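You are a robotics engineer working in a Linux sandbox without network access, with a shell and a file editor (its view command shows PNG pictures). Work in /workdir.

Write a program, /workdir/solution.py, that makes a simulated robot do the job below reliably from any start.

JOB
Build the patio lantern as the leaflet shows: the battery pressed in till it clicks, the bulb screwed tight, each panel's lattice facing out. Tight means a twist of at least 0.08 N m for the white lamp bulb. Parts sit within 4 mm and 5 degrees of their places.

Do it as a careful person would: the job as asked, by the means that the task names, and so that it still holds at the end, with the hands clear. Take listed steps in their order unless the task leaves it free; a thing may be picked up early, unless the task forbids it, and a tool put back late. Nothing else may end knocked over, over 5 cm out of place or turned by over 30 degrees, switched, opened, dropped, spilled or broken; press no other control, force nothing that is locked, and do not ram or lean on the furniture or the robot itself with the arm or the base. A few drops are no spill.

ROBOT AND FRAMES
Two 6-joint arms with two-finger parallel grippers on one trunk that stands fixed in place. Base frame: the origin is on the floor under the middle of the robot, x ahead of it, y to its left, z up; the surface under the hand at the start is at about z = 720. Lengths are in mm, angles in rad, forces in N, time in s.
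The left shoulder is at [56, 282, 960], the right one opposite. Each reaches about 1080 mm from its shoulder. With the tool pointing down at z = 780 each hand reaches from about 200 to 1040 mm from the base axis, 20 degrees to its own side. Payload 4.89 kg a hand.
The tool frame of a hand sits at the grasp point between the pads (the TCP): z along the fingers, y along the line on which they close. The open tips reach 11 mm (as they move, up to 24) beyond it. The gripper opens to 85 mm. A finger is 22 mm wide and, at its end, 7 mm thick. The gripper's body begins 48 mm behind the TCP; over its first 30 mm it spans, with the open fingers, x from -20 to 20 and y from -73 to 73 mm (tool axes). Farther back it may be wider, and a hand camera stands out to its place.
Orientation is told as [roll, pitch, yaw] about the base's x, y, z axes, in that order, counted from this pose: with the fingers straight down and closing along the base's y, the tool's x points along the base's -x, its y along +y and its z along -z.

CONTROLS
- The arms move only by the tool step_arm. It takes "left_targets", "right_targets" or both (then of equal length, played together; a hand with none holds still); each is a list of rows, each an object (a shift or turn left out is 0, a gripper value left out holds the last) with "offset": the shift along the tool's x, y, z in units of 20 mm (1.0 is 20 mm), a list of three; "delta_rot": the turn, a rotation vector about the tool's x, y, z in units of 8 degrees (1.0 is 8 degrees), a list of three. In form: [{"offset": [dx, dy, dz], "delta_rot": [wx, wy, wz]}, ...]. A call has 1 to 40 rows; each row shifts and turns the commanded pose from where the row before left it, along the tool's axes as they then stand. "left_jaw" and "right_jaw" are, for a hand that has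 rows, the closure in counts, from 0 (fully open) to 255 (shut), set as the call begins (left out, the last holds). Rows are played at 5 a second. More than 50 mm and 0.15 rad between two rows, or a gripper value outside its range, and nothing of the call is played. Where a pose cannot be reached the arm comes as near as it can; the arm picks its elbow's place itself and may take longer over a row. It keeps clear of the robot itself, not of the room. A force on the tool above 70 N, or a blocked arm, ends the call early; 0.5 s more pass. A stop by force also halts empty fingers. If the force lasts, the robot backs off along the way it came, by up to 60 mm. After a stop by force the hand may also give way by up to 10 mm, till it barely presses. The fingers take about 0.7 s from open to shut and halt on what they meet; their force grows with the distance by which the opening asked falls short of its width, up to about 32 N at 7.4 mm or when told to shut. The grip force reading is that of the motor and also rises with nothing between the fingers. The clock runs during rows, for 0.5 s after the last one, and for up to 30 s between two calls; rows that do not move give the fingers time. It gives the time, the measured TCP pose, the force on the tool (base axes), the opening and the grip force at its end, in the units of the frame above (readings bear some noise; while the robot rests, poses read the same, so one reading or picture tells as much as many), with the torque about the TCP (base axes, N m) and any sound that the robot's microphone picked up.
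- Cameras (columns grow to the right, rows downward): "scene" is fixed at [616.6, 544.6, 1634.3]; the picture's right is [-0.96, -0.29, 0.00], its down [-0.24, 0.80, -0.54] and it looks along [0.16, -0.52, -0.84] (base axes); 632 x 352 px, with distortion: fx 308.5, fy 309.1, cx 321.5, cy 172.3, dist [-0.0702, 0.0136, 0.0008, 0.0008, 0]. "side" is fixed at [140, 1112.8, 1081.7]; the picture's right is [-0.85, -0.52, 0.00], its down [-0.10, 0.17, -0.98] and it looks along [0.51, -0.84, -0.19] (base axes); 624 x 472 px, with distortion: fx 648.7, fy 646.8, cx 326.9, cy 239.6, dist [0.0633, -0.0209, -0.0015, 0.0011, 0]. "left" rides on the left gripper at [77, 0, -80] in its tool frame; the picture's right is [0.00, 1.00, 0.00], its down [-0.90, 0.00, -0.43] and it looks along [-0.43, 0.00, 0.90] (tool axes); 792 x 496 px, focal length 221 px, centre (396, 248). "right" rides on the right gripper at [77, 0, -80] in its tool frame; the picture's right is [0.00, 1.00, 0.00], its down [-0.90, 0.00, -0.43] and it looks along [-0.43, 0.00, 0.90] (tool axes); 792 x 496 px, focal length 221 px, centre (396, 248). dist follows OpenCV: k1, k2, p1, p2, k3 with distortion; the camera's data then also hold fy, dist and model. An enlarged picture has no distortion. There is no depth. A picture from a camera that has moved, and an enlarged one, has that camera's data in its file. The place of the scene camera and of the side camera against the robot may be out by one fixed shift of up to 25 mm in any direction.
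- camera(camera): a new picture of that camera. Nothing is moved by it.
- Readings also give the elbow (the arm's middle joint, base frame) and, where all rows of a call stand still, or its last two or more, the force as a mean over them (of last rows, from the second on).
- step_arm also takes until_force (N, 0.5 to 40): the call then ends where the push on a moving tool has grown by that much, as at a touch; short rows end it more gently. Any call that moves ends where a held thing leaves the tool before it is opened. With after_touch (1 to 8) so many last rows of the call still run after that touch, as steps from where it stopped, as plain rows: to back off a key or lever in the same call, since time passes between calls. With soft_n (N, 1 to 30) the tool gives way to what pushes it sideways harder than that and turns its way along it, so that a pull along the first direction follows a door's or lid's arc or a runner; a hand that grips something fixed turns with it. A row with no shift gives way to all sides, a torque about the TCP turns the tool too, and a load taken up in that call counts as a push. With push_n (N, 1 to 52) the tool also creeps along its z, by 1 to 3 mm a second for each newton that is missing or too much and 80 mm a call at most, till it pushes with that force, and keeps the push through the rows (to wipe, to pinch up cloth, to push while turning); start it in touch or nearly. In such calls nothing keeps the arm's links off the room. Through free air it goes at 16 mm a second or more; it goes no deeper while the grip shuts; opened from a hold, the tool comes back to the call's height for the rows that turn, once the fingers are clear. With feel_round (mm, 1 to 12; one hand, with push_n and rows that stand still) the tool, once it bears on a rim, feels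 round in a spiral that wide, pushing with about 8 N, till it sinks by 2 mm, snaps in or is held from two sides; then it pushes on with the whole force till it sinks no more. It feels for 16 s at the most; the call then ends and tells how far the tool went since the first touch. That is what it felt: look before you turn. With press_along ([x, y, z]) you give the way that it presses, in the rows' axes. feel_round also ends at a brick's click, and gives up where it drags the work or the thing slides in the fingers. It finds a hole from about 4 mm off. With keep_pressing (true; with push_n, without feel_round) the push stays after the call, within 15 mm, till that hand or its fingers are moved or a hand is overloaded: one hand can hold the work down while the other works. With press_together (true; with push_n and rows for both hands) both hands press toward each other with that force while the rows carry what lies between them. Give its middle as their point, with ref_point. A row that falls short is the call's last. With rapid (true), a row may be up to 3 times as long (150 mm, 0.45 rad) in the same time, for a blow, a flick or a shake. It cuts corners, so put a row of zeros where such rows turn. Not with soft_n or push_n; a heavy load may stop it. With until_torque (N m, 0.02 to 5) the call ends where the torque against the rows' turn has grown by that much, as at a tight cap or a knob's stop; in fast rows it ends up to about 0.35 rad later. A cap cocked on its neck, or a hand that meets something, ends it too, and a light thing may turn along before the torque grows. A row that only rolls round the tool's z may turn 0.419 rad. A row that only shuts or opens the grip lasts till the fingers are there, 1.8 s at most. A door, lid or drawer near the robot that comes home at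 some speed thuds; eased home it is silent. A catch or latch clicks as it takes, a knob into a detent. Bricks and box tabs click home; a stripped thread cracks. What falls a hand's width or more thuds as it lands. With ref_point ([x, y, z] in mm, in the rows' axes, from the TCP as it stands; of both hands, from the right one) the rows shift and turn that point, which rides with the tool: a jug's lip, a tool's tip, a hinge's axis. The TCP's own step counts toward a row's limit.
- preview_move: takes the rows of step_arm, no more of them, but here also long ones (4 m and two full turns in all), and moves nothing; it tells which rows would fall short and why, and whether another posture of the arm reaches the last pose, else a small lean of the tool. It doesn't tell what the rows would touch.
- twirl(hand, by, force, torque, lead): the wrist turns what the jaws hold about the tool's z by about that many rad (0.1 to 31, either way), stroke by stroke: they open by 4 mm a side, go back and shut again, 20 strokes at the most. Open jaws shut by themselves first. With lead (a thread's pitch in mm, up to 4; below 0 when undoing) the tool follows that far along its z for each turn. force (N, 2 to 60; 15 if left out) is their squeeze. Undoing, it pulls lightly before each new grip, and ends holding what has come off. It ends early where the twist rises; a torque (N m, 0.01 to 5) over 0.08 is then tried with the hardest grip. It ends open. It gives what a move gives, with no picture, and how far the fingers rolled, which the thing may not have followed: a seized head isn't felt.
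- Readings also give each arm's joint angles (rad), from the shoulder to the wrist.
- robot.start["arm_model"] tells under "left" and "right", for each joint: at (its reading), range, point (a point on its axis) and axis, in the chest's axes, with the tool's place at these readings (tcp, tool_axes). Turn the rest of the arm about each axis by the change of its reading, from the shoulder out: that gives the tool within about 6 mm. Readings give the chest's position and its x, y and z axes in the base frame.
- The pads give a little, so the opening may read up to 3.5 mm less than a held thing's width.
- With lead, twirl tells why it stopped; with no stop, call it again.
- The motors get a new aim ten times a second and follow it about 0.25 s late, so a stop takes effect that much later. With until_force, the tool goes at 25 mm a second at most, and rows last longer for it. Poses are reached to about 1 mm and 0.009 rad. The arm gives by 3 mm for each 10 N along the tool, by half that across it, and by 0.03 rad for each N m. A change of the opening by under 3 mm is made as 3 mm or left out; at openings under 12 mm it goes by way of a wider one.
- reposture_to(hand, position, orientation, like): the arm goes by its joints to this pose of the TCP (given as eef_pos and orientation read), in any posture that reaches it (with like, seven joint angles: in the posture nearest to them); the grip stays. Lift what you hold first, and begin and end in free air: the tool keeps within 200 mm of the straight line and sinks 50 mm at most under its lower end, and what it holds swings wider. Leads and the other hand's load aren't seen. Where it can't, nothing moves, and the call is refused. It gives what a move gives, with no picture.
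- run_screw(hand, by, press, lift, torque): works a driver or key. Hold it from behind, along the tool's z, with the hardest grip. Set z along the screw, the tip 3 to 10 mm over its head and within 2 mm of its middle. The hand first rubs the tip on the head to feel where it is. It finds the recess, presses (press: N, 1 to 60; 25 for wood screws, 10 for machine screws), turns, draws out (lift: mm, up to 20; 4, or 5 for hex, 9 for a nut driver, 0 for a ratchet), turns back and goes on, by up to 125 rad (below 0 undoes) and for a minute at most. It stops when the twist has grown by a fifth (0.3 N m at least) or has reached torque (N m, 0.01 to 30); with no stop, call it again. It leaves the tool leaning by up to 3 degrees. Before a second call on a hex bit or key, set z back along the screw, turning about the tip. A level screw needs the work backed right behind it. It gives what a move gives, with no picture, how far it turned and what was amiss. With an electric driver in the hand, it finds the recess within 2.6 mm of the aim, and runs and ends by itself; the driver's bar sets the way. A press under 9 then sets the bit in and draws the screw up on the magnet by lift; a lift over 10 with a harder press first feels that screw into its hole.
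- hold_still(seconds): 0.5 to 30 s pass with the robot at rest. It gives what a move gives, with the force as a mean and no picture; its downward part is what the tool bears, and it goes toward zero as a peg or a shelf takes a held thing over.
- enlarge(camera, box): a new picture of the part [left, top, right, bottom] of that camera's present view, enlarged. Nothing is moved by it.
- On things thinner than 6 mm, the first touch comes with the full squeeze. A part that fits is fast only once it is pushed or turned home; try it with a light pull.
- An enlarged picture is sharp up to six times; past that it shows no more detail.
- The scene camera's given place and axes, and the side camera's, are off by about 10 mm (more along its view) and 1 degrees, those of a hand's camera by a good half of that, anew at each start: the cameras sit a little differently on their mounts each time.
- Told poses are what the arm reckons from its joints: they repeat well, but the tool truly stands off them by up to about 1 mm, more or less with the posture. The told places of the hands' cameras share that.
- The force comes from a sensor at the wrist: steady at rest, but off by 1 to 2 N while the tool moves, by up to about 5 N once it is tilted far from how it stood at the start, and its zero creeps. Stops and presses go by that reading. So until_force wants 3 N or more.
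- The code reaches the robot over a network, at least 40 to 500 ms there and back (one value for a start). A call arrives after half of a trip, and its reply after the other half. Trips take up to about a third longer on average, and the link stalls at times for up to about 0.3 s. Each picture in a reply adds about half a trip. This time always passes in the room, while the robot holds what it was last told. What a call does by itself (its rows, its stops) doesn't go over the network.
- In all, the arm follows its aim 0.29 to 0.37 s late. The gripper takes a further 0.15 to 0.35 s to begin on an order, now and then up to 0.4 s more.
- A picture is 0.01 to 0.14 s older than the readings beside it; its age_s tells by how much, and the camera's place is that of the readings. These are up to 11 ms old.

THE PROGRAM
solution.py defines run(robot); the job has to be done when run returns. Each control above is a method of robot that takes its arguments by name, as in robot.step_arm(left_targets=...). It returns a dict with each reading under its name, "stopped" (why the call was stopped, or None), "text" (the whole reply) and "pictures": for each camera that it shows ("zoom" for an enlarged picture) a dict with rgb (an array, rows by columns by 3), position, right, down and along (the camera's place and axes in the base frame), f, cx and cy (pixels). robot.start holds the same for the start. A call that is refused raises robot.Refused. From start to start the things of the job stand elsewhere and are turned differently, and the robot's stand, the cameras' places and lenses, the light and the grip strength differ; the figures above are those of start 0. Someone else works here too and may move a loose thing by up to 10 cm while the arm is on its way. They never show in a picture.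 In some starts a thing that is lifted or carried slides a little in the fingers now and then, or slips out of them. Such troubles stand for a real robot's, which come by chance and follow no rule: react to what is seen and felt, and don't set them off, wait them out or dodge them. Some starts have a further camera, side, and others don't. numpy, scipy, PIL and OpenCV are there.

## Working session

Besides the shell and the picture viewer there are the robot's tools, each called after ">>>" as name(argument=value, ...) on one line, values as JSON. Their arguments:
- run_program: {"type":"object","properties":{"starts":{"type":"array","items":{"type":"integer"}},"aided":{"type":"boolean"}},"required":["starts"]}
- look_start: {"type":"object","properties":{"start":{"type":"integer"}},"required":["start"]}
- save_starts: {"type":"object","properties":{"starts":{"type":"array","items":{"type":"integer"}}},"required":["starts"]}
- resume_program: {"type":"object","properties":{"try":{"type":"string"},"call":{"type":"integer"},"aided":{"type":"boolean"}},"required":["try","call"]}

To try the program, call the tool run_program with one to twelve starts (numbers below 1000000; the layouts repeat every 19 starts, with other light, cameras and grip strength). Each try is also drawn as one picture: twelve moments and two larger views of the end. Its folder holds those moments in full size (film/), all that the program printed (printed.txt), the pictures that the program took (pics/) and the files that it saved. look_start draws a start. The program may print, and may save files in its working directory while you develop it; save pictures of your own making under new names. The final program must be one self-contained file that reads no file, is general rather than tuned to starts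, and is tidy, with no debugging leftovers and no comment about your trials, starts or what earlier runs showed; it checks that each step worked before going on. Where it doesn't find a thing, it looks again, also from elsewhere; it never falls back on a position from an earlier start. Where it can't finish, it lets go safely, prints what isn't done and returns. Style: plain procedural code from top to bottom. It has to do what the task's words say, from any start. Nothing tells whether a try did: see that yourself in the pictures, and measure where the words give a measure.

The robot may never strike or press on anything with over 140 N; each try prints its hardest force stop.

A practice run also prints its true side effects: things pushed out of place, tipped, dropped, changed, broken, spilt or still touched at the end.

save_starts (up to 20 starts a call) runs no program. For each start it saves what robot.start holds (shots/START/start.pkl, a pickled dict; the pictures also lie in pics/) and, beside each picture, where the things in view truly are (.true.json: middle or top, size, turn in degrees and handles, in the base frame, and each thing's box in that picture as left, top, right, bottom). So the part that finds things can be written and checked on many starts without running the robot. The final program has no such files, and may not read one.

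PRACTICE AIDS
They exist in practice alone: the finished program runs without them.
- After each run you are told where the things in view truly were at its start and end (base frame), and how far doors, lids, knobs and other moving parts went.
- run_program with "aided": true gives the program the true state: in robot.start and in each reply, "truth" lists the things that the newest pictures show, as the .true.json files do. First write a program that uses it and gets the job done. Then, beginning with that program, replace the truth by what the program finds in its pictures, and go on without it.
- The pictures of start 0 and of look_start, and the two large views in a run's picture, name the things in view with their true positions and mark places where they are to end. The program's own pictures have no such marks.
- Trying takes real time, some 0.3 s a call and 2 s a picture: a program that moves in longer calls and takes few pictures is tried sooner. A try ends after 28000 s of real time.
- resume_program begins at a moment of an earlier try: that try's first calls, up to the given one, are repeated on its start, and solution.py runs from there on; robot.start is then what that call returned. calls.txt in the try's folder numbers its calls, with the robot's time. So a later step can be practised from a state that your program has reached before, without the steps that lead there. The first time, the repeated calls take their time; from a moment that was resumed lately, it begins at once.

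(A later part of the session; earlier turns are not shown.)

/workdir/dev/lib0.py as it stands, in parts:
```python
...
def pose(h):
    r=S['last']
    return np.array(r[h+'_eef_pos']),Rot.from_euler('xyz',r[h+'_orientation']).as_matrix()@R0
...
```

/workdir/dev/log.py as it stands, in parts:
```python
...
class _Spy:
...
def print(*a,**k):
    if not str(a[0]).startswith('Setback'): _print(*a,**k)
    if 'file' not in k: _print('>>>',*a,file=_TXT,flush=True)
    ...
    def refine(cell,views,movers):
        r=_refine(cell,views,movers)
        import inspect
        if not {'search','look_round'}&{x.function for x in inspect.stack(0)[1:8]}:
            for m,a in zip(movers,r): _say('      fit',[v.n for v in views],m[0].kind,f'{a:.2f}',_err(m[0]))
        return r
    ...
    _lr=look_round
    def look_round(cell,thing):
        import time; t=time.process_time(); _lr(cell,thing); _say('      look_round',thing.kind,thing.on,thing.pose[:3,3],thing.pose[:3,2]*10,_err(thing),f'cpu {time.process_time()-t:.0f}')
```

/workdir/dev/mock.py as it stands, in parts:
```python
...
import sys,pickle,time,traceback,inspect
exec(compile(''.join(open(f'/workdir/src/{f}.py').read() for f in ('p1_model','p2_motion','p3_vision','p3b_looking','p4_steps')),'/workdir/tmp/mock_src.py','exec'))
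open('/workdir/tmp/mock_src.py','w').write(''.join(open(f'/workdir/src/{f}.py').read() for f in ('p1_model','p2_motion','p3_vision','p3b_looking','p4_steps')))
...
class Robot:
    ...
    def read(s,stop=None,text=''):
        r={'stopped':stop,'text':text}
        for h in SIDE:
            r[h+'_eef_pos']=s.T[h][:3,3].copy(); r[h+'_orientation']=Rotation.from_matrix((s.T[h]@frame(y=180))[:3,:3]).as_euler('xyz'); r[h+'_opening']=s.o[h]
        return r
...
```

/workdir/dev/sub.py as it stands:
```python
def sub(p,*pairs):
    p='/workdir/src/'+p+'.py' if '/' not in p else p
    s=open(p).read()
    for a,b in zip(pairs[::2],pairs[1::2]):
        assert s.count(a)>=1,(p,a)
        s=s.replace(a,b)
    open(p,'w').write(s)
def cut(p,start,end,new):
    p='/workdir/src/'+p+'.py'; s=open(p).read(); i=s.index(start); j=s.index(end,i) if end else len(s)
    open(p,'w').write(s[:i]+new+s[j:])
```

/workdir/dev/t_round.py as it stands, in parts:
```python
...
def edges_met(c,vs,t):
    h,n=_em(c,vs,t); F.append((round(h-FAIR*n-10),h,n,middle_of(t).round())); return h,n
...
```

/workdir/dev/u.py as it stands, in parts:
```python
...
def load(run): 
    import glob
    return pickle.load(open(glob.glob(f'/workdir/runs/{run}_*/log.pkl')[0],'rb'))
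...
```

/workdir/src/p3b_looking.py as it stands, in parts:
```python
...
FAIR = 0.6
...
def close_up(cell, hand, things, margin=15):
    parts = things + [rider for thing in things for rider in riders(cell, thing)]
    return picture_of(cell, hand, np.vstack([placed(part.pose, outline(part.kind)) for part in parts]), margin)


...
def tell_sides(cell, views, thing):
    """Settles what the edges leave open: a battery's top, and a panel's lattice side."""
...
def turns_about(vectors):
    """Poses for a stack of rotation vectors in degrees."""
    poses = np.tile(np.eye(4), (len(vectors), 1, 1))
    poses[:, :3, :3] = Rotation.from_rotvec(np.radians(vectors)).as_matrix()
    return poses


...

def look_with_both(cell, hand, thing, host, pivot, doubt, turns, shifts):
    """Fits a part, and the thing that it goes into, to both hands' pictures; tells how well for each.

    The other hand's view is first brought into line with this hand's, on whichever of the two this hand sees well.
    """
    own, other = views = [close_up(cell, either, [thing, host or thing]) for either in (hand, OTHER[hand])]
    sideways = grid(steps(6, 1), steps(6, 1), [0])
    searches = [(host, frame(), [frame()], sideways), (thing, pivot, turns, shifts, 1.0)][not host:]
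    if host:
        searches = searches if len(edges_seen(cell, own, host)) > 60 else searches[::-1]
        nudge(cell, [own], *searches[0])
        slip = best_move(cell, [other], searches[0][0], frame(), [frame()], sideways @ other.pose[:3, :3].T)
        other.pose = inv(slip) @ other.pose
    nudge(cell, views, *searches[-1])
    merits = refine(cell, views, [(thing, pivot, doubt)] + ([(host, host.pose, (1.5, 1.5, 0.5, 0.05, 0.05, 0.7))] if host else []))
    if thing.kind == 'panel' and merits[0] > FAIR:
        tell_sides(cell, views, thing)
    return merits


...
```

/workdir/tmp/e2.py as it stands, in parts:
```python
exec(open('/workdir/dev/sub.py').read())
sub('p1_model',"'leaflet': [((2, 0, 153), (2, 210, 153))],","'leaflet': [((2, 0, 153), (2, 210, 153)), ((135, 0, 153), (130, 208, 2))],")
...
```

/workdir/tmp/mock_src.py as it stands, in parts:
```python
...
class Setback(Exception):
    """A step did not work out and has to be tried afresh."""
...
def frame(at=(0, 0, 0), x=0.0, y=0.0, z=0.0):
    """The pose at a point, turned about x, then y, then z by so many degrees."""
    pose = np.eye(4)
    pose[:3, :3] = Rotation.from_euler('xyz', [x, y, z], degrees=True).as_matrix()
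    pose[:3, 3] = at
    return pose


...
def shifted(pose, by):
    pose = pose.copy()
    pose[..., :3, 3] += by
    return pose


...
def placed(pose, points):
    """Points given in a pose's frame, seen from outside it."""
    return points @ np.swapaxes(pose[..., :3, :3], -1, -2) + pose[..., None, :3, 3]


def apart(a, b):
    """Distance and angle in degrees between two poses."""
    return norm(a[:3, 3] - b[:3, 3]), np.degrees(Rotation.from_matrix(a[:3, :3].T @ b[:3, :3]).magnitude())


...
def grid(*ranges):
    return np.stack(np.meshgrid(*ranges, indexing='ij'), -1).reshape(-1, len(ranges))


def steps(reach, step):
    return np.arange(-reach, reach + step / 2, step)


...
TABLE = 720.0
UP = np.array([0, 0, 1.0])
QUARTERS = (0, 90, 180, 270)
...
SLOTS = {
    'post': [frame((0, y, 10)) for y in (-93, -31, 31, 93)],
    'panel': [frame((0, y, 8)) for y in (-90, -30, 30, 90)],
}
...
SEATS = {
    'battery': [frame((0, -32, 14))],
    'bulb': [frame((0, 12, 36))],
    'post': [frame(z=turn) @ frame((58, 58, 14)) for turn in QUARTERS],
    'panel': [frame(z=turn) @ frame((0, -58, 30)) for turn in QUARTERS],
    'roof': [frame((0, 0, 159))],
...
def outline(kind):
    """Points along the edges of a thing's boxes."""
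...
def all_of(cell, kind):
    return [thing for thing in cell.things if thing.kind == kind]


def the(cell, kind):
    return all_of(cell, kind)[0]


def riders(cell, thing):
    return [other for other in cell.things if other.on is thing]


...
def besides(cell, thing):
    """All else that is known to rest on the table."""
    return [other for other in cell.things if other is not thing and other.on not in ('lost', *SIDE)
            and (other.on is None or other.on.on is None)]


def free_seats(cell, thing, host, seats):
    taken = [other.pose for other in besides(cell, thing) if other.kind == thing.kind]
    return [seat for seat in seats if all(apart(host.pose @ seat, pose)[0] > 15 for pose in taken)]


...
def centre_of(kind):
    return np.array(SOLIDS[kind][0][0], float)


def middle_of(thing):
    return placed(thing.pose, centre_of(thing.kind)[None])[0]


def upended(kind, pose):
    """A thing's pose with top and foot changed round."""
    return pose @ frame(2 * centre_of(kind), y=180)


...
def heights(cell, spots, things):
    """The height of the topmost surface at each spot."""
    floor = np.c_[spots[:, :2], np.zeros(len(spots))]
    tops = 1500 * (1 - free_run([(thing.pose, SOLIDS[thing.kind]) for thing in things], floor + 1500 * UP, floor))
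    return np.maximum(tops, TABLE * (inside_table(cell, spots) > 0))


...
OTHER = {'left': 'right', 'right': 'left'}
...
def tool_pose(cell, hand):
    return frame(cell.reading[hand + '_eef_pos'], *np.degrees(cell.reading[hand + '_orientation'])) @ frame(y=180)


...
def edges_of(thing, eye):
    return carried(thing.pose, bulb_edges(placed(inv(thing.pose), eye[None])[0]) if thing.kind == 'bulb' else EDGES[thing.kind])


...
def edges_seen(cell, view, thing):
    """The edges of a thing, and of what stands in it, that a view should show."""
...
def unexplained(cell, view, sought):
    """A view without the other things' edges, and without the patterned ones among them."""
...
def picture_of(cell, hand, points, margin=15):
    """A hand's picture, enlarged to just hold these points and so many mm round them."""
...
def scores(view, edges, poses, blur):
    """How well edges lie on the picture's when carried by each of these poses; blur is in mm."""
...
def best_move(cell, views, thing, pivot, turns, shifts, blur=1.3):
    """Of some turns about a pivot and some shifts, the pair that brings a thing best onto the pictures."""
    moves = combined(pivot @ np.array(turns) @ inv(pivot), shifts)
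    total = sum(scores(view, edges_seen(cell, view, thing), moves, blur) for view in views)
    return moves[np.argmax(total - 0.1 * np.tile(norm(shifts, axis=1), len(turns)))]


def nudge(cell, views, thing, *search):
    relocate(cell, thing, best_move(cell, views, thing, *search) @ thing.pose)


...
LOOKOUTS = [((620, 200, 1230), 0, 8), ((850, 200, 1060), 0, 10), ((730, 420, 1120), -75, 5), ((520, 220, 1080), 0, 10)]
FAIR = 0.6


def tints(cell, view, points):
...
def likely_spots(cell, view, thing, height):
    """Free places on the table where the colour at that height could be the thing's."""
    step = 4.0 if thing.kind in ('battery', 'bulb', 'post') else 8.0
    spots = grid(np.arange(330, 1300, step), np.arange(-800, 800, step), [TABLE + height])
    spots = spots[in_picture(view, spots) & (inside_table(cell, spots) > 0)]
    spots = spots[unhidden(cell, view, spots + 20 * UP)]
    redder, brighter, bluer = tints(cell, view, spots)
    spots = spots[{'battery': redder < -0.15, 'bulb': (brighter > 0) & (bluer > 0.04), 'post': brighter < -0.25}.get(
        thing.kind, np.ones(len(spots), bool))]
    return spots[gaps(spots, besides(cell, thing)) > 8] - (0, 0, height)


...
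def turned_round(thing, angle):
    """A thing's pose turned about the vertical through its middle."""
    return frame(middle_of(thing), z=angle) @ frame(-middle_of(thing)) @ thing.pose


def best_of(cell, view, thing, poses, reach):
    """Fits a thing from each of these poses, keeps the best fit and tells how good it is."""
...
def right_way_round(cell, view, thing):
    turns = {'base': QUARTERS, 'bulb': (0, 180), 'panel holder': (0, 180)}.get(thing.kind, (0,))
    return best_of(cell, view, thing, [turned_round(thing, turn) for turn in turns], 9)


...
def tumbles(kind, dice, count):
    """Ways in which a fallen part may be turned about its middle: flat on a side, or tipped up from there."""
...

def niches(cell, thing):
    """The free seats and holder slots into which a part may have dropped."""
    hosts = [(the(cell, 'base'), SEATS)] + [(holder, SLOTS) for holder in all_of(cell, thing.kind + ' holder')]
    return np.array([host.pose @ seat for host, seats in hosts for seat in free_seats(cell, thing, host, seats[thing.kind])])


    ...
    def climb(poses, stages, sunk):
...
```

View /workdir/tmp/m.png

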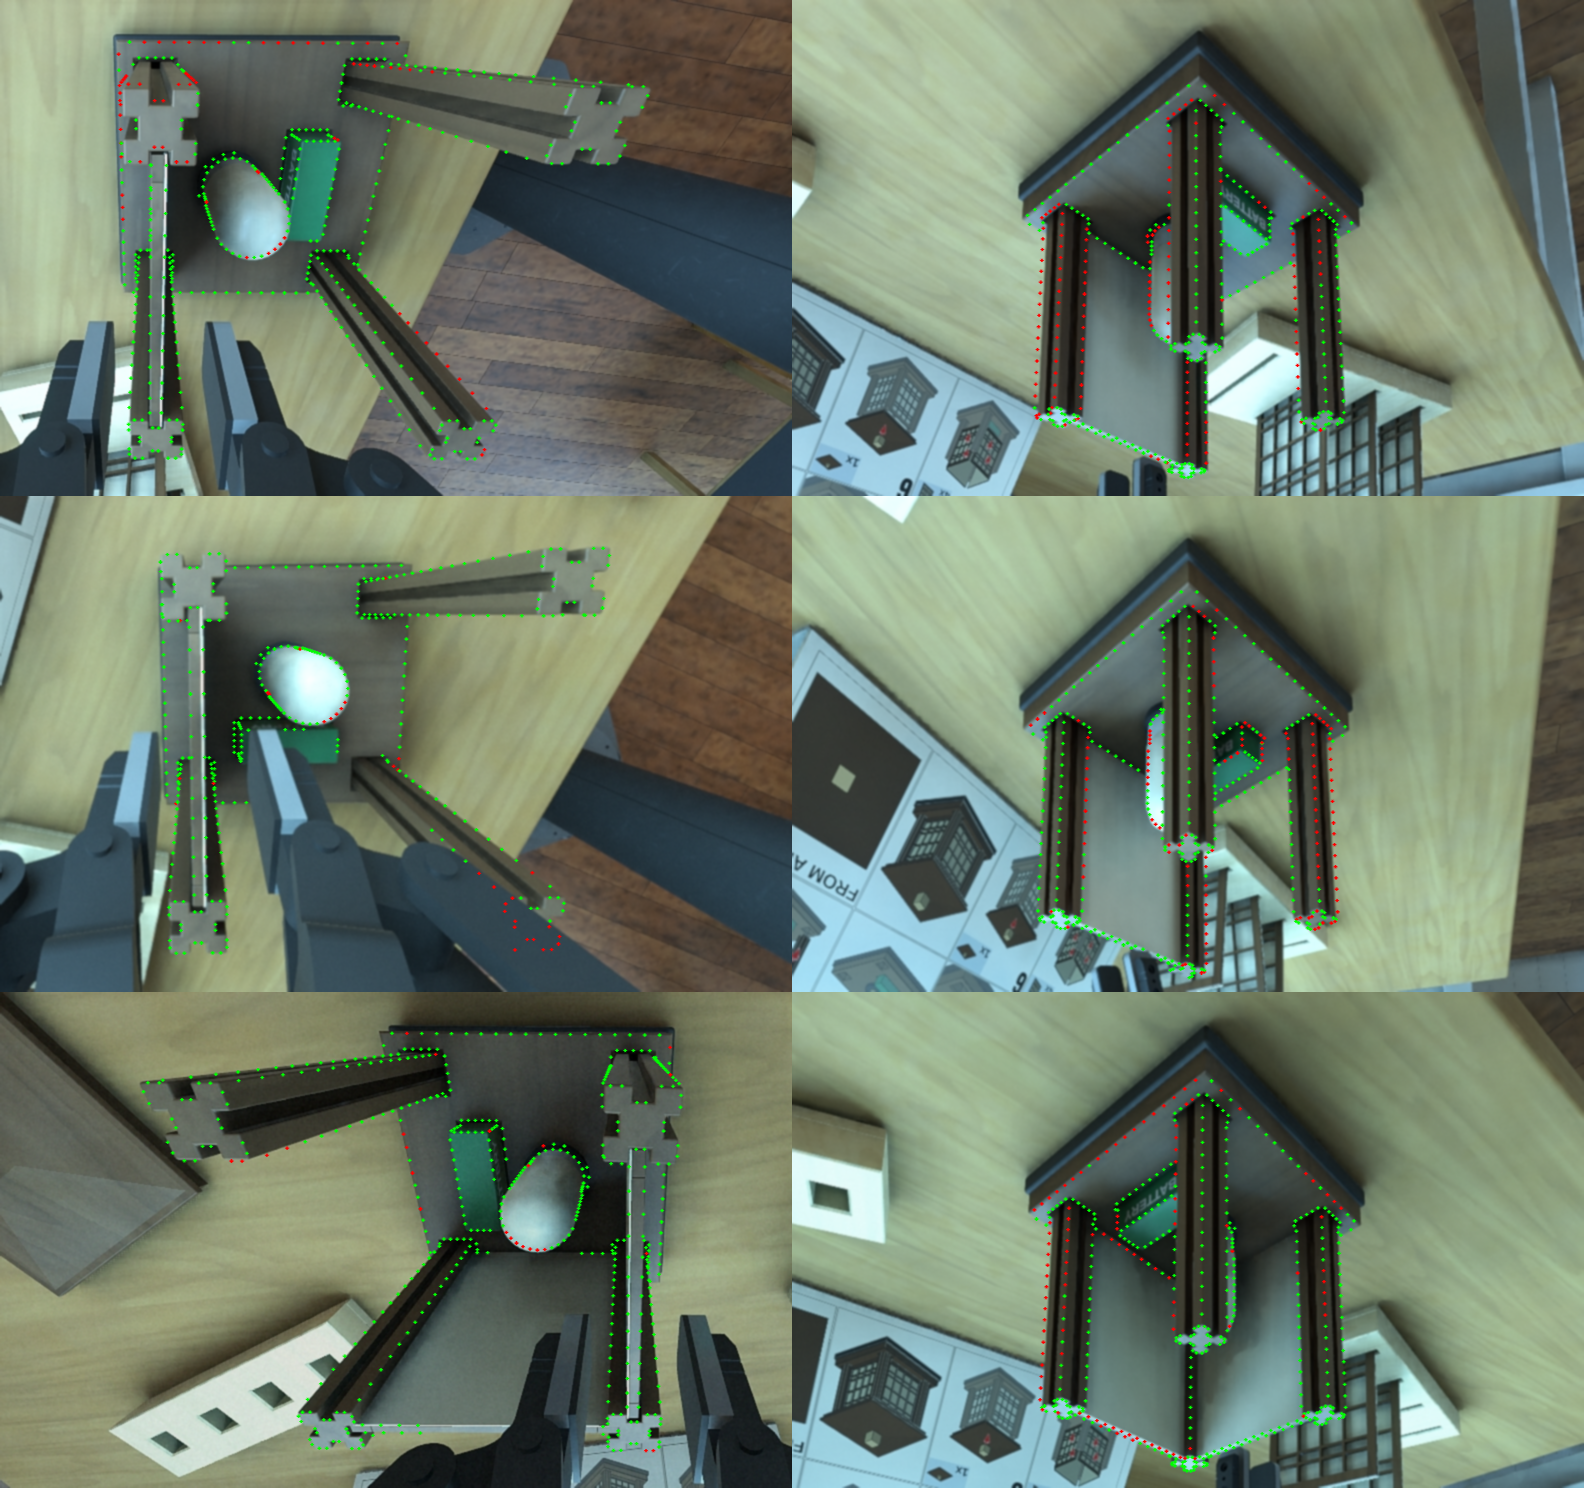

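```bash
cd /workdir && cp -r src tmp/src_020 && cat dev/sub.py dev/t_round.py && cat > tmp/e1.py <<'E'
exec(open('/workdir/dev/sub.py').read())
# ---- looking
cut('p3b_looking','def look_with_both(','@@END@@' ,'') if False else None
s=open('/workdir/src/p3b_looking.py').read()
s=s[:s.index('def look_with_both(')]+'''def look_with_both(cell, hand, things):
    return [close_up(cell, either, things) for either in (hand, OTHER[hand])]


def fit_with_host(cell, views, thing, host, pivot, doubt, turns, shifts):
    """Fits a part, and the thing that it goes into, to both hands' views; tells how well for each.

    The other hand's view is first brought into line with the working hand's, on whichever of the two that sees well.
    """
    own, other = views
    sideways = grid(steps(6, 1), steps(6, 1), [0])
    searches = [(host, frame(), [frame()], sideways), (thing, pivot, turns, shifts, 1.0)][not host:]
    if host:
        searches = searches if len(edges_seen(cell, own, host)) > 60 else searches[::-1]
        nudge(cell, [own], *searches[0])
        slip = best_move(cell, [other], searches[0][0], frame(), [frame()], sideways @ other.pose[:3, :3].T)
        other.pose = inv(slip) @ other.pose
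    nudge(cell, views, *searches[-1])
    movers = [(thing, pivot, doubt)] + ([(host, host.pose, (1.5, 1.5, 0.5, 0.05, 0.05, 0.7))] if host else [])
    merits = refine(cell, views, movers)
    if thing.kind == 'panel' and merits[0] > FAIR:
        tell_sides(cell, views, thing)
    return merits


def look_at_load(cell, hand, thing, host=None):
    """Measures how a part sits in the fingers, and where that is against the thing it goes into; returns the views."""
    tool, before = tool_pose(cell, hand), thing.pose
    swing, aside = {'bulb': (0, 3), 'panel': (7.5, 9)}.get(thing.kind, (6, 3))
    turns, shifts = [frame(y=turn) for turn in steps(swing, 1.5)], grid(steps(aside, 1), steps(2, 1), np.arange(-7, 21))
    views, doubt = look_with_both(cell, hand, [thing, host or thing]), (2, 0.8, 2, 0.6, 0.5 + swing / 3, 1)
    merits = fit_with_host(cell, views, thing, host, tool, doubt, turns, shifts @ tool[:3, :3].T)
    if merits[0] < 0.45:
        thing.pose = before
        raise Setback(f'the {thing.kind} is not seen well in the fingers')
    thing.grip = inv(thing.pose) @ tool
    if host and merits[1] < 0.55:
        host.on = 'lost'
        raise Setback(f'the {host.kind} is not where it was')
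    if apart(before, thing.pose)[1] > 90:
        raise Setback('the lattice faces the other way')
    return views


def parts_amiss(cell, views):
    """Fits each post and panel of the lantern by itself, and returns those that lean or are not there."""
    parts = [part for part in riders(cell, the(cell, 'base')) if part.kind in SLOTS and edges_met(cell, views, part)[1] > 45]
    for part in parts:
        if part.kind == 'post':
            nudge(cell, views, part, part.pose, turns_about(grid(steps(6, 0.5), steps(6, 0.5), [0])), np.zeros((1, 3)))
    merits = refine(cell, views, [(part, part.pose, (0.8, 0.8, 0.3, 0.4, 0.4, 1)) for part in parts]) if parts else []
    return [part for part, merit in zip(parts, merits) if merit < 0.5 or part.pose[2, 2] < np.cos(np.radians(3.5))]


def check_lantern(cell, views):
    for part in parts_amiss(cell, views):
        part.on = 'lost'
        raise Setback(f'a {part.kind} is out of its place')


def posts_beside(cell, panel):
    return sorted(all_of(cell, 'post'), key=lambda post: apart(post.pose, panel.pose)[0])[:2]


def top_of(post):
    return placed(post.pose, 2 * centre_of('post')[None])[0]


def look_at_grooves(cell, views, panel):
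    """Measures in close-ups where a held panel's foot is against the tops of its two posts."""
    corners = placed(panel.pose, np.array([(-51.5, 0, 0), (51.5, 0, 0)]))
    close = [picture_of(cell, view.hand, corners, 25) for view in views]
    for closer, view in zip(close, views):
        closer.pose = view.pose
    posts = [(post, frame(top_of(post)), (1, 1, 0.3, 0.1, 0.1, 1)) for post in posts_beside(cell, panel)]
    refine(cell, close, [(panel, panel.pose, (1.5, 0.7, 1, 0.1, 0.2, 0.5))] + posts)
    panel.grip = inv(panel.pose) @ tool_pose(cell, views[0].hand)
'''
open('/workdir/src/p3b_looking.py','w').write(s)
E
python3 tmp/e1.py
```

```text
def sub(p,*pairs):
    p='/workdir/src/'+p+'.py' if '/' not in p else p
    s=open(p).read()
    for a,b in zip(pairs[::2],pairs[1::2]):
        assert s.count(a)>=1,(p,a)
        s=s.replace(a,b)
    open(p,'w').write(s)
def cut(p,start,end,new):
    p='/workdir/src/'+p+'.py'; s=open(p).read(); i=s.index(start); j=s.index(end,i) if end else len(s)
    open(p,'w').write(s[:i]+new+s[j:])
# replay of look_round on dumps
exec(open('/workdir/dev/vu.py').read()); exec(open('/workdir/src/p4_steps.py').read())
import re,os
HALF={'base':23.5,'battery':18,'bulb':37,'post':78,'panel':69.5,'roof':28}
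_em=edges_met
def edges_met(c,vs,t):
    h,n=_em(c,vs,t); F.append((round(h-FAIR*n-10),h,n,middle_of(t).round())); return h,n
ims=[]
for d in sorted(sum([glob.glob('/workdir/runs/'+a) for a in sys.argv[1].split(',')],[])):
    run=os.path.basename(d); ns=[]
    for l in open(d+'/trace.txt'):
        m=re.match(r'(\d+) \S*look_round/picture_of enlarge',l)
        if m and 'close_up' not in l: ns.append(int(m[1]))
        m=re.match(r'\s+look_round (\w+) ',l)
        if m:
            got,ns=ns[-4:],[]
            if not got or m[1]=='roof' and len(sys.argv)<3: continue
            if len(sys.argv)>2 and str(got[0]) not in sys.argv[2:]: continue
            c=shot(run,got[-1])[0]; vs=[shot(run,n)[1] for n in got]
            lost=[t for t in c.things if t.on=='lost' and t.kind==m[1]]
            th=max(lost,key=lambda t:t.number) ; spot=middle_of(th)*(1,1,0)+770*UP; F=[]; t0=time.time()
            locate(c,vs,th,spot); mid=(th.pose@[0,0,HALF[th.kind],1])[:3]
            L=vs[-1].truth[NAMES[th.kind]][-4:]; x=min(L,key=lambda x:norm(x['centre']-mid)); tl=np.degrees(np.arccos(abs(th.pose[2,2])))
            F.sort(key=lambda f:-f[0]); far=[f[0] for f in F if norm(f[3]-F[0][3])>15]
            print(run,got[0],th.kind,th.on,(mid-x['centre']).round(1),f"tilt {tl:.0f}/{x['tilt']}",F[0][:3],'next',far[:1],f'{time.time()-t0:.0f}s',flush=True)
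            if len(sys.argv)>2: ims+=[overlay(c,u,[th])//2*(1+u.usable[...,None]) for u in [unexplained(c,v,th) for v in vs]]
if ims: show(ims,4,.55)
```

```bash
cd /workdir && cat > tmp/e2.py <<'E'
exec(open('/workdir/dev/sub.py').read())
cut('p3b_looking','def niches(','def look_round(','''def climb(views, kind, poses, stages, let_down=None):
    """Jolts poses of a part's middle, stage by stage, toward those that best suit the views; returns the part's poses.

    A stage is how many poses are kept, how often each is jolted, and by how much.
    """
    dice, centre = np.random.default_rng(0), centre_of(kind)
    edges = edges_of(SimpleNamespace(kind=kind, pose=frame(-centre)), np.array([0, 2000.0, 0]))
    edges, merits = edges[dice.permutation(len(edges))[:48]], np.zeros(len(poses))
    for count, tries, blur in ((len(poses), 1, stages[0][2]),) + stages:
        poses = np.repeat(poses[np.argsort(-merits)[:count]], tries, 0)
        if tries > 1:
            jolts = dice.normal(0, blur, (len(poses), 6)) * (np.arange(len(poses)) % tries > 0)[:, None]
            poses = shifted(poses @ turns_about(1.2 * jolts[:, 3:]), jolts[:, :3])
        for some in np.array_split(poses, len(poses) // 5000 + 1) if let_down else ():
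            let_down(some, 25 - 5 * blur)
        merits = sum(scores(view, edges, poses, blur) for view in views).reshape(count, -1)
        poses, merits = poses.reshape(count, -1, 4, 4)[np.arange(count), merits.argmax(1)], merits.max(1)
    kept = []
    for pose in poses[np.argsort(-merits)]:
        if all(norm(pose[:3, 3] - other[:3, 3]) > 6 for other in kept):
            kept.append(pose)
    return [pose @ frame(-centre) for pose in kept]


def fallen_poses(cell, views, thing, spot):
    """The poses in which a part best suits the views, resting on whatever is there round a spot."""
    dice, ticks, corners = np.random.default_rng(thing.tries), steps(360, 3), outline(thing.kind) - centre_of(thing.kind)
    ground = heights(cell, spot + grid(ticks, ticks, [0]), besides(cell, thing)).reshape(len(ticks), -1)
    ground = cv2.erode(ground, np.ones((3, 3)))

    def let_down(poses, sunk):
        points = placed(poses, corners)
        cells = np.clip(np.rint((points[..., :2] - spot[:2] - ticks[0]) / 3).astype(int), 0, len(ticks) - 1)
        aloft = (points[..., 2] - ground[cells[..., 0], cells[..., 1]]).min(1)
        poses[:, 2, 3] += np.clip(aloft, -sunk, 0) - aloft

    poses = shifted(tumbles(thing.kind, dice, 400000), spot + dice.normal(0, 85, (400000, 3)) * (1, 1, 0))
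    return climb(views, thing.kind, poses, STAGES, let_down)[:10]


def stuck_poses(cell, views, thing):
    """The poses in which a part best suits the views when it stands in a free seat or holder slot, or is stuck there."""
    dice, found = np.random.default_rng(thing.tries), []
    for host, seats in [(the(cell, 'base'), SEATS)] + [(holder, SLOTS) for holder in all_of(cell, thing.kind + ' holder')]:
        for seat in free_seats(cell, thing, host, seats[thing.kind]):
            tilts = turns_about(dice.normal(0, 1, (4000, 3)) * dice.uniform(0, 9, (4000, 1)) * (1, 1, 0.2))
            poses = shifted(host.pose @ seat @ tilts @ frame(centre_of(thing.kind)), dice.exponential(6, (4000, 1)) * UP)
            found += [host.pose @ seat] + climb(views, thing.kind, poses, STAGES[4:])[:1]
    return found


def locate(cell, views, thing, spot):
    """Notes the pose round a spot that the views bear out best for a lost part, if there is one."""
    masked, fits = [unexplained(cell, view, thing) for view in views], [(0, thing.pose)]
    fallen, stuck = fallen_poses(cell, masked, thing, spot), stuck_poses(cell, views, thing)
    if thing.kind == 'bulb':
        fallen += [upended('bulb', pose) for pose in fallen]
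    thing.on = None
    for poses, shown, least in ((fallen, masked, FAIR), (stuck, views, FAIR + 0.1)):
        for pose in poses:
            thing.pose = pose
            refine(cell, shown, [(thing, frame(middle_of(thing)), (3, 3, 3, 3, 3, 3))])
            hits, count = edges_met(cell, shown, thing)
            fits.append((hits - least * count - 10, thing.pose))
    merit, thing.pose = max(fits, key=lambda fit: fit[0])
    thing.on = None if merit > 0 else 'lost'


''')
sub('p3b_looking','FAIR = 0.6\n','''FAIR = 0.6
STAGES = ((3000, 12, 5), (1500, 24, 4), (700, 40, 3), (300, 80, 2), (150, 150, 1.5), (80, 200, 1))
''',
"spots = grid(np.arange(330, 1300, step), np.arange(-800, 800, step), [TABLE + height])","spots = grid(np.arange(330, 1150, step), np.arange(-800, 800, step), [TABLE + height])",
'''    turns = {'base': QUARTERS, 'bulb': (0, 180), 'panel holder': (0, 180)}.get(thing.kind, (0,))
    return best_of(cell, view, thing, [turned_round(thing, turn) for turn in turns], 9)''',
'''    """Tries the poses that look much like a thing's noted one: turned round, or one slot further."""
    turns = {'base': QUARTERS, 'bulb': (0, 180), 'panel holder': (0, 180)}.get(thing.kind, (0,))
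    shifts = (0, 61, -61) if 'holder' in thing.kind else (0,)
    return best_of(cell, view, thing, [turned_round(thing, turn) @ frame((0, by, 0)) for turn in turns for by in shifts], 9)''')
E
python3 tmp/e2.py; python3 - <<'E'
import pickle,numpy as np
L=pickle.load(open('/workdir/dev/layouts.pkl','rb'))
for k in ('leaflet','base','roof','battery','bulb','post holder','panel holder'):
    x=[P[0,3] for l in L.values() for kk,P in l[1] if kk==k]; print(k,round(min(x)),round(max(x)))
E
sed -i "s/ns\[-4:\],\[\]/ns[-4:],[]/" dev/t_round.py; (OMP_NUM_THREADS=1 python3 dev/t_round.py '020_start1*' > tmp/r1.txt 2>&1 &  OMP_NUM_THREADS=1 python3 dev/t_round.py '020_start2*,020_start0,020_start7' > tmp/r2.txt 2>&1; wait; cat tmp/r1.txt tmp/r2.txt | sed 's/np.int64//g')
```

```text
leaflet 869 1047
base 679 918
roof 559 744
battery 526 923
bulb 483 914
post holder 747 939
panel holder 711 911
020_start13 317 panel None [-0.4 -1.   1.4] tilt 7/7 (85, (273), 296) next [-4] 6s
020_start13 364 panel None [-0.5 -0.7  0.7] tilt 4/4 (85, (271), 294) next [-4] 5s
020_start13 413 panel None [ 0.2 -0.5  0.7] tilt 7/7 (72, (257), 292) next [17] 5s
020_start13 462 panel None [-0.3 -0.5  1.1] tilt 0/0 (87, (276), 299) next [-31] 6s
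020_start14 303 panel None [-0.4  0.2  0.7] tilt 1/1 (78, (245), 261) next [4] 5s
020_start14 351 panel None [-0.5  0.9  1. ] tilt 7/7 (92, (278), 294) next [-5] 5s
020_start14 398 panel None [-0.7  0.   0.1] tilt 1/1 (77, (245), 264) next [-4] 5s
020_start14 445 panel None [-0.9  0.9  0.3] tilt 7/7 (89, (281), 304) next [40] 6s
020_start15 277 panel None [-1.2  3.1  0.5] tilt 3/2 (66, (253), 295) next [5] 6s
020_start15 326 panel None [-0.4  1.   1.4] tilt 0/0 (79, (271), 303) next [2] 6s
020_start15 373 panel None [-0.3  1.4  1. ] tilt 3/3 (76, (261), 292) next [-7] 5s
020_start15 419 panel None [-1.1  0.8  0.6] tilt 2/3 (82, (266), 290) next [-4] 5s
020_start16 296 panel None [1.4 0.  0.7] tilt 68/112 (102, (282), 283) next [8] 5s
020_start16 364 panel None [ 1.1 -0.9  1.2] tilt 70/110 (70, (276), 326) next [16] 5s
020_start16 426 panel None [ 1.6 -0.5  2. ] tilt 0/180 (51, (156), 159) next [-8] 6s
020_start16 487 panel None [ 0.1 -3.5 -0.6] tilt 2/179 (39, (147), 164) next [-4] 6s
020_start16 538 panel None [ 1.2 -0.5  1.2] tilt 5/5 (95, (283), 296) next [20] 6s
020_start17 282 panel None [ 1.1 -1.7  1.5] tilt 20/20 (123, (347), 356) next [11] 5s
020_start17 380 panel None [ 0.1 -1.5  2.7] tilt 7/7 (90, (263), 272) next [0] 5s
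020_start18 320 panel None [-0.9 -2.6  1.3] tilt 89/90 (80, (278), 313) next [11] 5s
020_start18 445 panel None [-0.6  0.3  1. ] tilt 6/7 (48, (240), 303) next [-13] 6s
020_start18 459 panel None [-0.3 -0.2  1.3] tilt 6/7 (59, (251), 303) next [-19] 6s
020_start18 500 panel lost [-33.7   5.   -7.3] tilt 0/7 (-22, (85), 161) next [-57] 6s
020_start18 584 panel lost [ 71.3 140.  -29.3] tilt 0/0 (-24, (28), 70) next [-82] 5s
020_start18 617 panel lost [ 71.3 140.  -29.3] tilt 0/0 (-15, (56), 101) next [-70] 5s
020_start18 650 panel lost [ 71.3 140.  -29.3] tilt 0/0 (-27, (26), 71) next [-67] 5s
020_start18 701 panel lost [ 71.3 140.  -29.3] tilt 0/0 (-16, (61), 112) next [-64] 5s
020_start18 738 panel lost [ 71.3 140.  -29.3] tilt 0/0 (-25, (33), 80) next [-63] 5s
020_start18 774 panel lost [ 71.3 140.  -29.3] tilt 0/0 (-26, (41), 95) next [-62] 5s
020_start18 824 panel lost [ 71.3 140.  -29.3] tilt 0/0 (-18, (45), 89) next [-68] 5s
020_start18 858 panel lost [ 71.3 140.  -29.3] tilt 0/0 (-15, (47), 86) next [-65] 5s
020_start18 891 panel lost [ 71.3 140.  -29.3] tilt 0/0 (-17, (61), 113) next [-69] 5s
020_start18 948 panel lost [ 71.3 140.  -29.3] tilt 0/0 (-17, (45), 87) next [-73] 5s
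020_start18 983 panel lost [ 71.3 140.  -29.3] tilt 0/0 (-20, (36), 77) next [-69] 6s
020_start18 1017 panel lost [ 71.3 140.  -29.3] tilt 0/0 (-24, (35), 82) next [-66] 5s
020_start0 69 bulb lost [ 20.5  50.  721. ] tilt 90/92 (-50, (40), 134) next [-52] 5s
020_start0 122 bulb lost [ 44.7 412.2 740. ] tilt 0/92 (-50, (54), 156) next [-88] 4s
020_start0 143 battery lost [-1.5  0.8 -0. ] tilt 90/90 (-7, (133), 216) next [-11] 4s
020_start0 181 battery lost [280.7 289.6  19. ] tilt 90/90 (-10, 0, 0) next [-10] 4s
020_start0 214 bulb lost [ 40.1 391.3 721. ] tilt 90/92 (-52, (52), 156) next [-82] 4s
020_start0 234 battery lost [589.9 294.6  19. ] tilt 90/90 (-2, (36), 47) next [-3] 2s
020_start0 245 bulb lost [ 41.  392.5 721. ] tilt 90/92 (-56, (48), 156) next [-84] 4s
020_start0 284 bulb lost [ 41.  392.5 721. ] tilt 90/92 (-56, (34), 134) next [-87] 5s
020_start0 299 battery lost [600.2 231.4   7.5] tilt 47/90 (-3, (44), 62) next [-4] 2s
020_start20 71 battery None [-0.4 -0.5  0.2] tilt 1/180 (76, (229), 238) next [-34] 4s
020_start20 189 bulb None [-0.4  0.1  1.5] tilt 89/93 (87, (248), 252) next [-5] 4s
020_start20 285 post None [-0.5  0.2 -0.3] tilt 0/0 (75, (243), 263) next [-21] 6s
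<string>:737: RuntimeWarning: divide by zero encountered in divide
<string>:741: RuntimeWarning: invalid value encountered in subtract
<string>:741: RuntimeWarning: invalid value encountered in multiply
020_start20 334 post None [-0.8  0.4 -0.6] tilt 1/0 (77, (253), 277) next [-12] 6s
020_start20 404 post lost [-104.6  -48.7  -13.9] tilt 0/0 (-36, (8), 57) next [-42] 5s
020_start20 438 post lost [ 430.9 -159.7  -82. ] tilt 90/0 (0, (64), 90) next [-1] 2s
020_start20 462 post None [ 473.  -429.8  -84. ] tilt 85/0 (9, (66), 79) next [5] 2s
020_start20 486 post None [ 448.4 -500.6  -59.7] tilt 61/0 (3, (60), 79) next [3] 2s
020_start21 109 battery None [1.9 0.7 0.5] tilt 88/90 (48, (158), 166) next [-29] 4s
020_start21 204 bulb None [-0.1 -1.5  2.7] tilt 87/89 (69, (216), 228) next [-32] 4s
020_start21 292 post None [ 1.8  0.  -0.3] tilt 0/0 (58, (235), 278) next [-8] 5s
020_start21 339 post None [ 1.8  0.2 -0.5] tilt 0/0 (66, (230), 257) next [-42] 5s
020_start21 386 post None [ 1.8 -0.  -0.2] tilt 1/0 (58, (240), 287) next [-22] 5s
020_start22 201 post None [0.7 0.6 0.1] tilt 0/0 (86, (263), 278) next [-10] 5s
020_start22 249 post None [ 1.4  0.5 -0.1] tilt 0/0 (77, (254), 278) next [8] 5s
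020_start22 297 post None [-0.8 -0.2 -0.1] tilt 90/90 (87, (302), 342) next [-71] 5s
020_start22 369 post None [ 1.5 -0.1 -0. ] tilt 0/0 (81, (264), 288) next [-35] 5s
020_start22 382 post None [ 1.3 -0.1  0.1] tilt 0/0 (80, (255), 275) next [-40] 5s
020_start23 68 bulb None [1.2 1.4 2.1] tilt 89/93 (62, (184), 186) next [-33] 4s
020_start23 106 battery None [1.  0.6 0.5] tilt 89/90 (84, (250), 260) next [-21] 3s
020_start23 267 post None [ 0.4 -0.1  0. ] tilt 0/0 (72, (241), 265) next [-7] 5s
020_start23 281 post None [ 0.4 -0.1  0.1] tilt 0/0 (70, (232), 253) next [-7] 5s
020_start23 355 post None [ 0.1 -0.2  0. ] tilt 0/0 (84, (258), 274) next [-40] 5s
020_start23 401 post None [ 0.7 -0.9  0.1] tilt 0/0 (82, (256), 274) next [-33] 5s
020_start23 464 panel None [ 0.5  0.  -0.2] tilt 0/0 (46, (153), 162) next [14] 5s
020_start23 489 panel None [-1.2  0.8  1.2] tilt 0/0 (32, (128), 143) next [0] 5s
020_start23 533 panel None [-179.8 -122.3  -64.3] tilt 87/3 (53, (232), 281) next [10] 5s
020_start23 719 panel None [0.1 1.6 0.1] tilt 5/5 (53, (170), 178) next [-18] 6s
020_start23 926 panel lost [-13.1  13.5  -5.8] tilt 0/16 (-20, (76), 143) next [-23] 5s
020_start23 951 panel lost [  6.3 -28.2 -59.5] tilt 84/0 (-24, (128), 236) next [-34] 5s
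020_start23 988 panel lost [  6.3 -28.2 -59.5] tilt 84/0 (-33, (105), 213) next [-39] 5s
020_start23 1025 panel lost [  6.3 -28.2 -59.5] tilt 84/0 (-31, (117), 230) next [-43] 6s
020_start23 1074 panel lost [  6.3 -28.2 -59.5] tilt 84/0 (-33, (188), 352) next [-39] 5s
020_start23 1107 panel lost [  6.3 -28.2 -59.5] tilt 84/0 (-37, (73), 167) next [-43] 5s
020_start23 1142 panel lost [  6.3 -28.2 -59.5] tilt 84/0 (-28, (119), 229) next [-35] 5s
020_start23 1193 panel lost [  6.3 -28.2 -59.5] tilt 84/0 (-20, (129), 231) next [-38] 5s
020_start23 1226 panel lost [  6.3 -28.2 -59.5] tilt 84/0 (-36, (102), 213) next [-45] 5s
020_start23 1242 panel lost [-212.8   97.8  -93.7] tilt 87/0 (21, (250), 365) next [18] 4s
020_start7 319 panel None [1.5 0.1 1. ] tilt 69/111 (62, (235), 271) next [-10] 6s
020_start7 419 panel None [0.9 0.3 0.1] tilt 4/4 (64, (198), 206) next [-36] 5s
020_start7 450 panel lost [ 27.2 -13.1 -84.1] tilt 88/4 (2, (128), 193) next [-27] 5s
```

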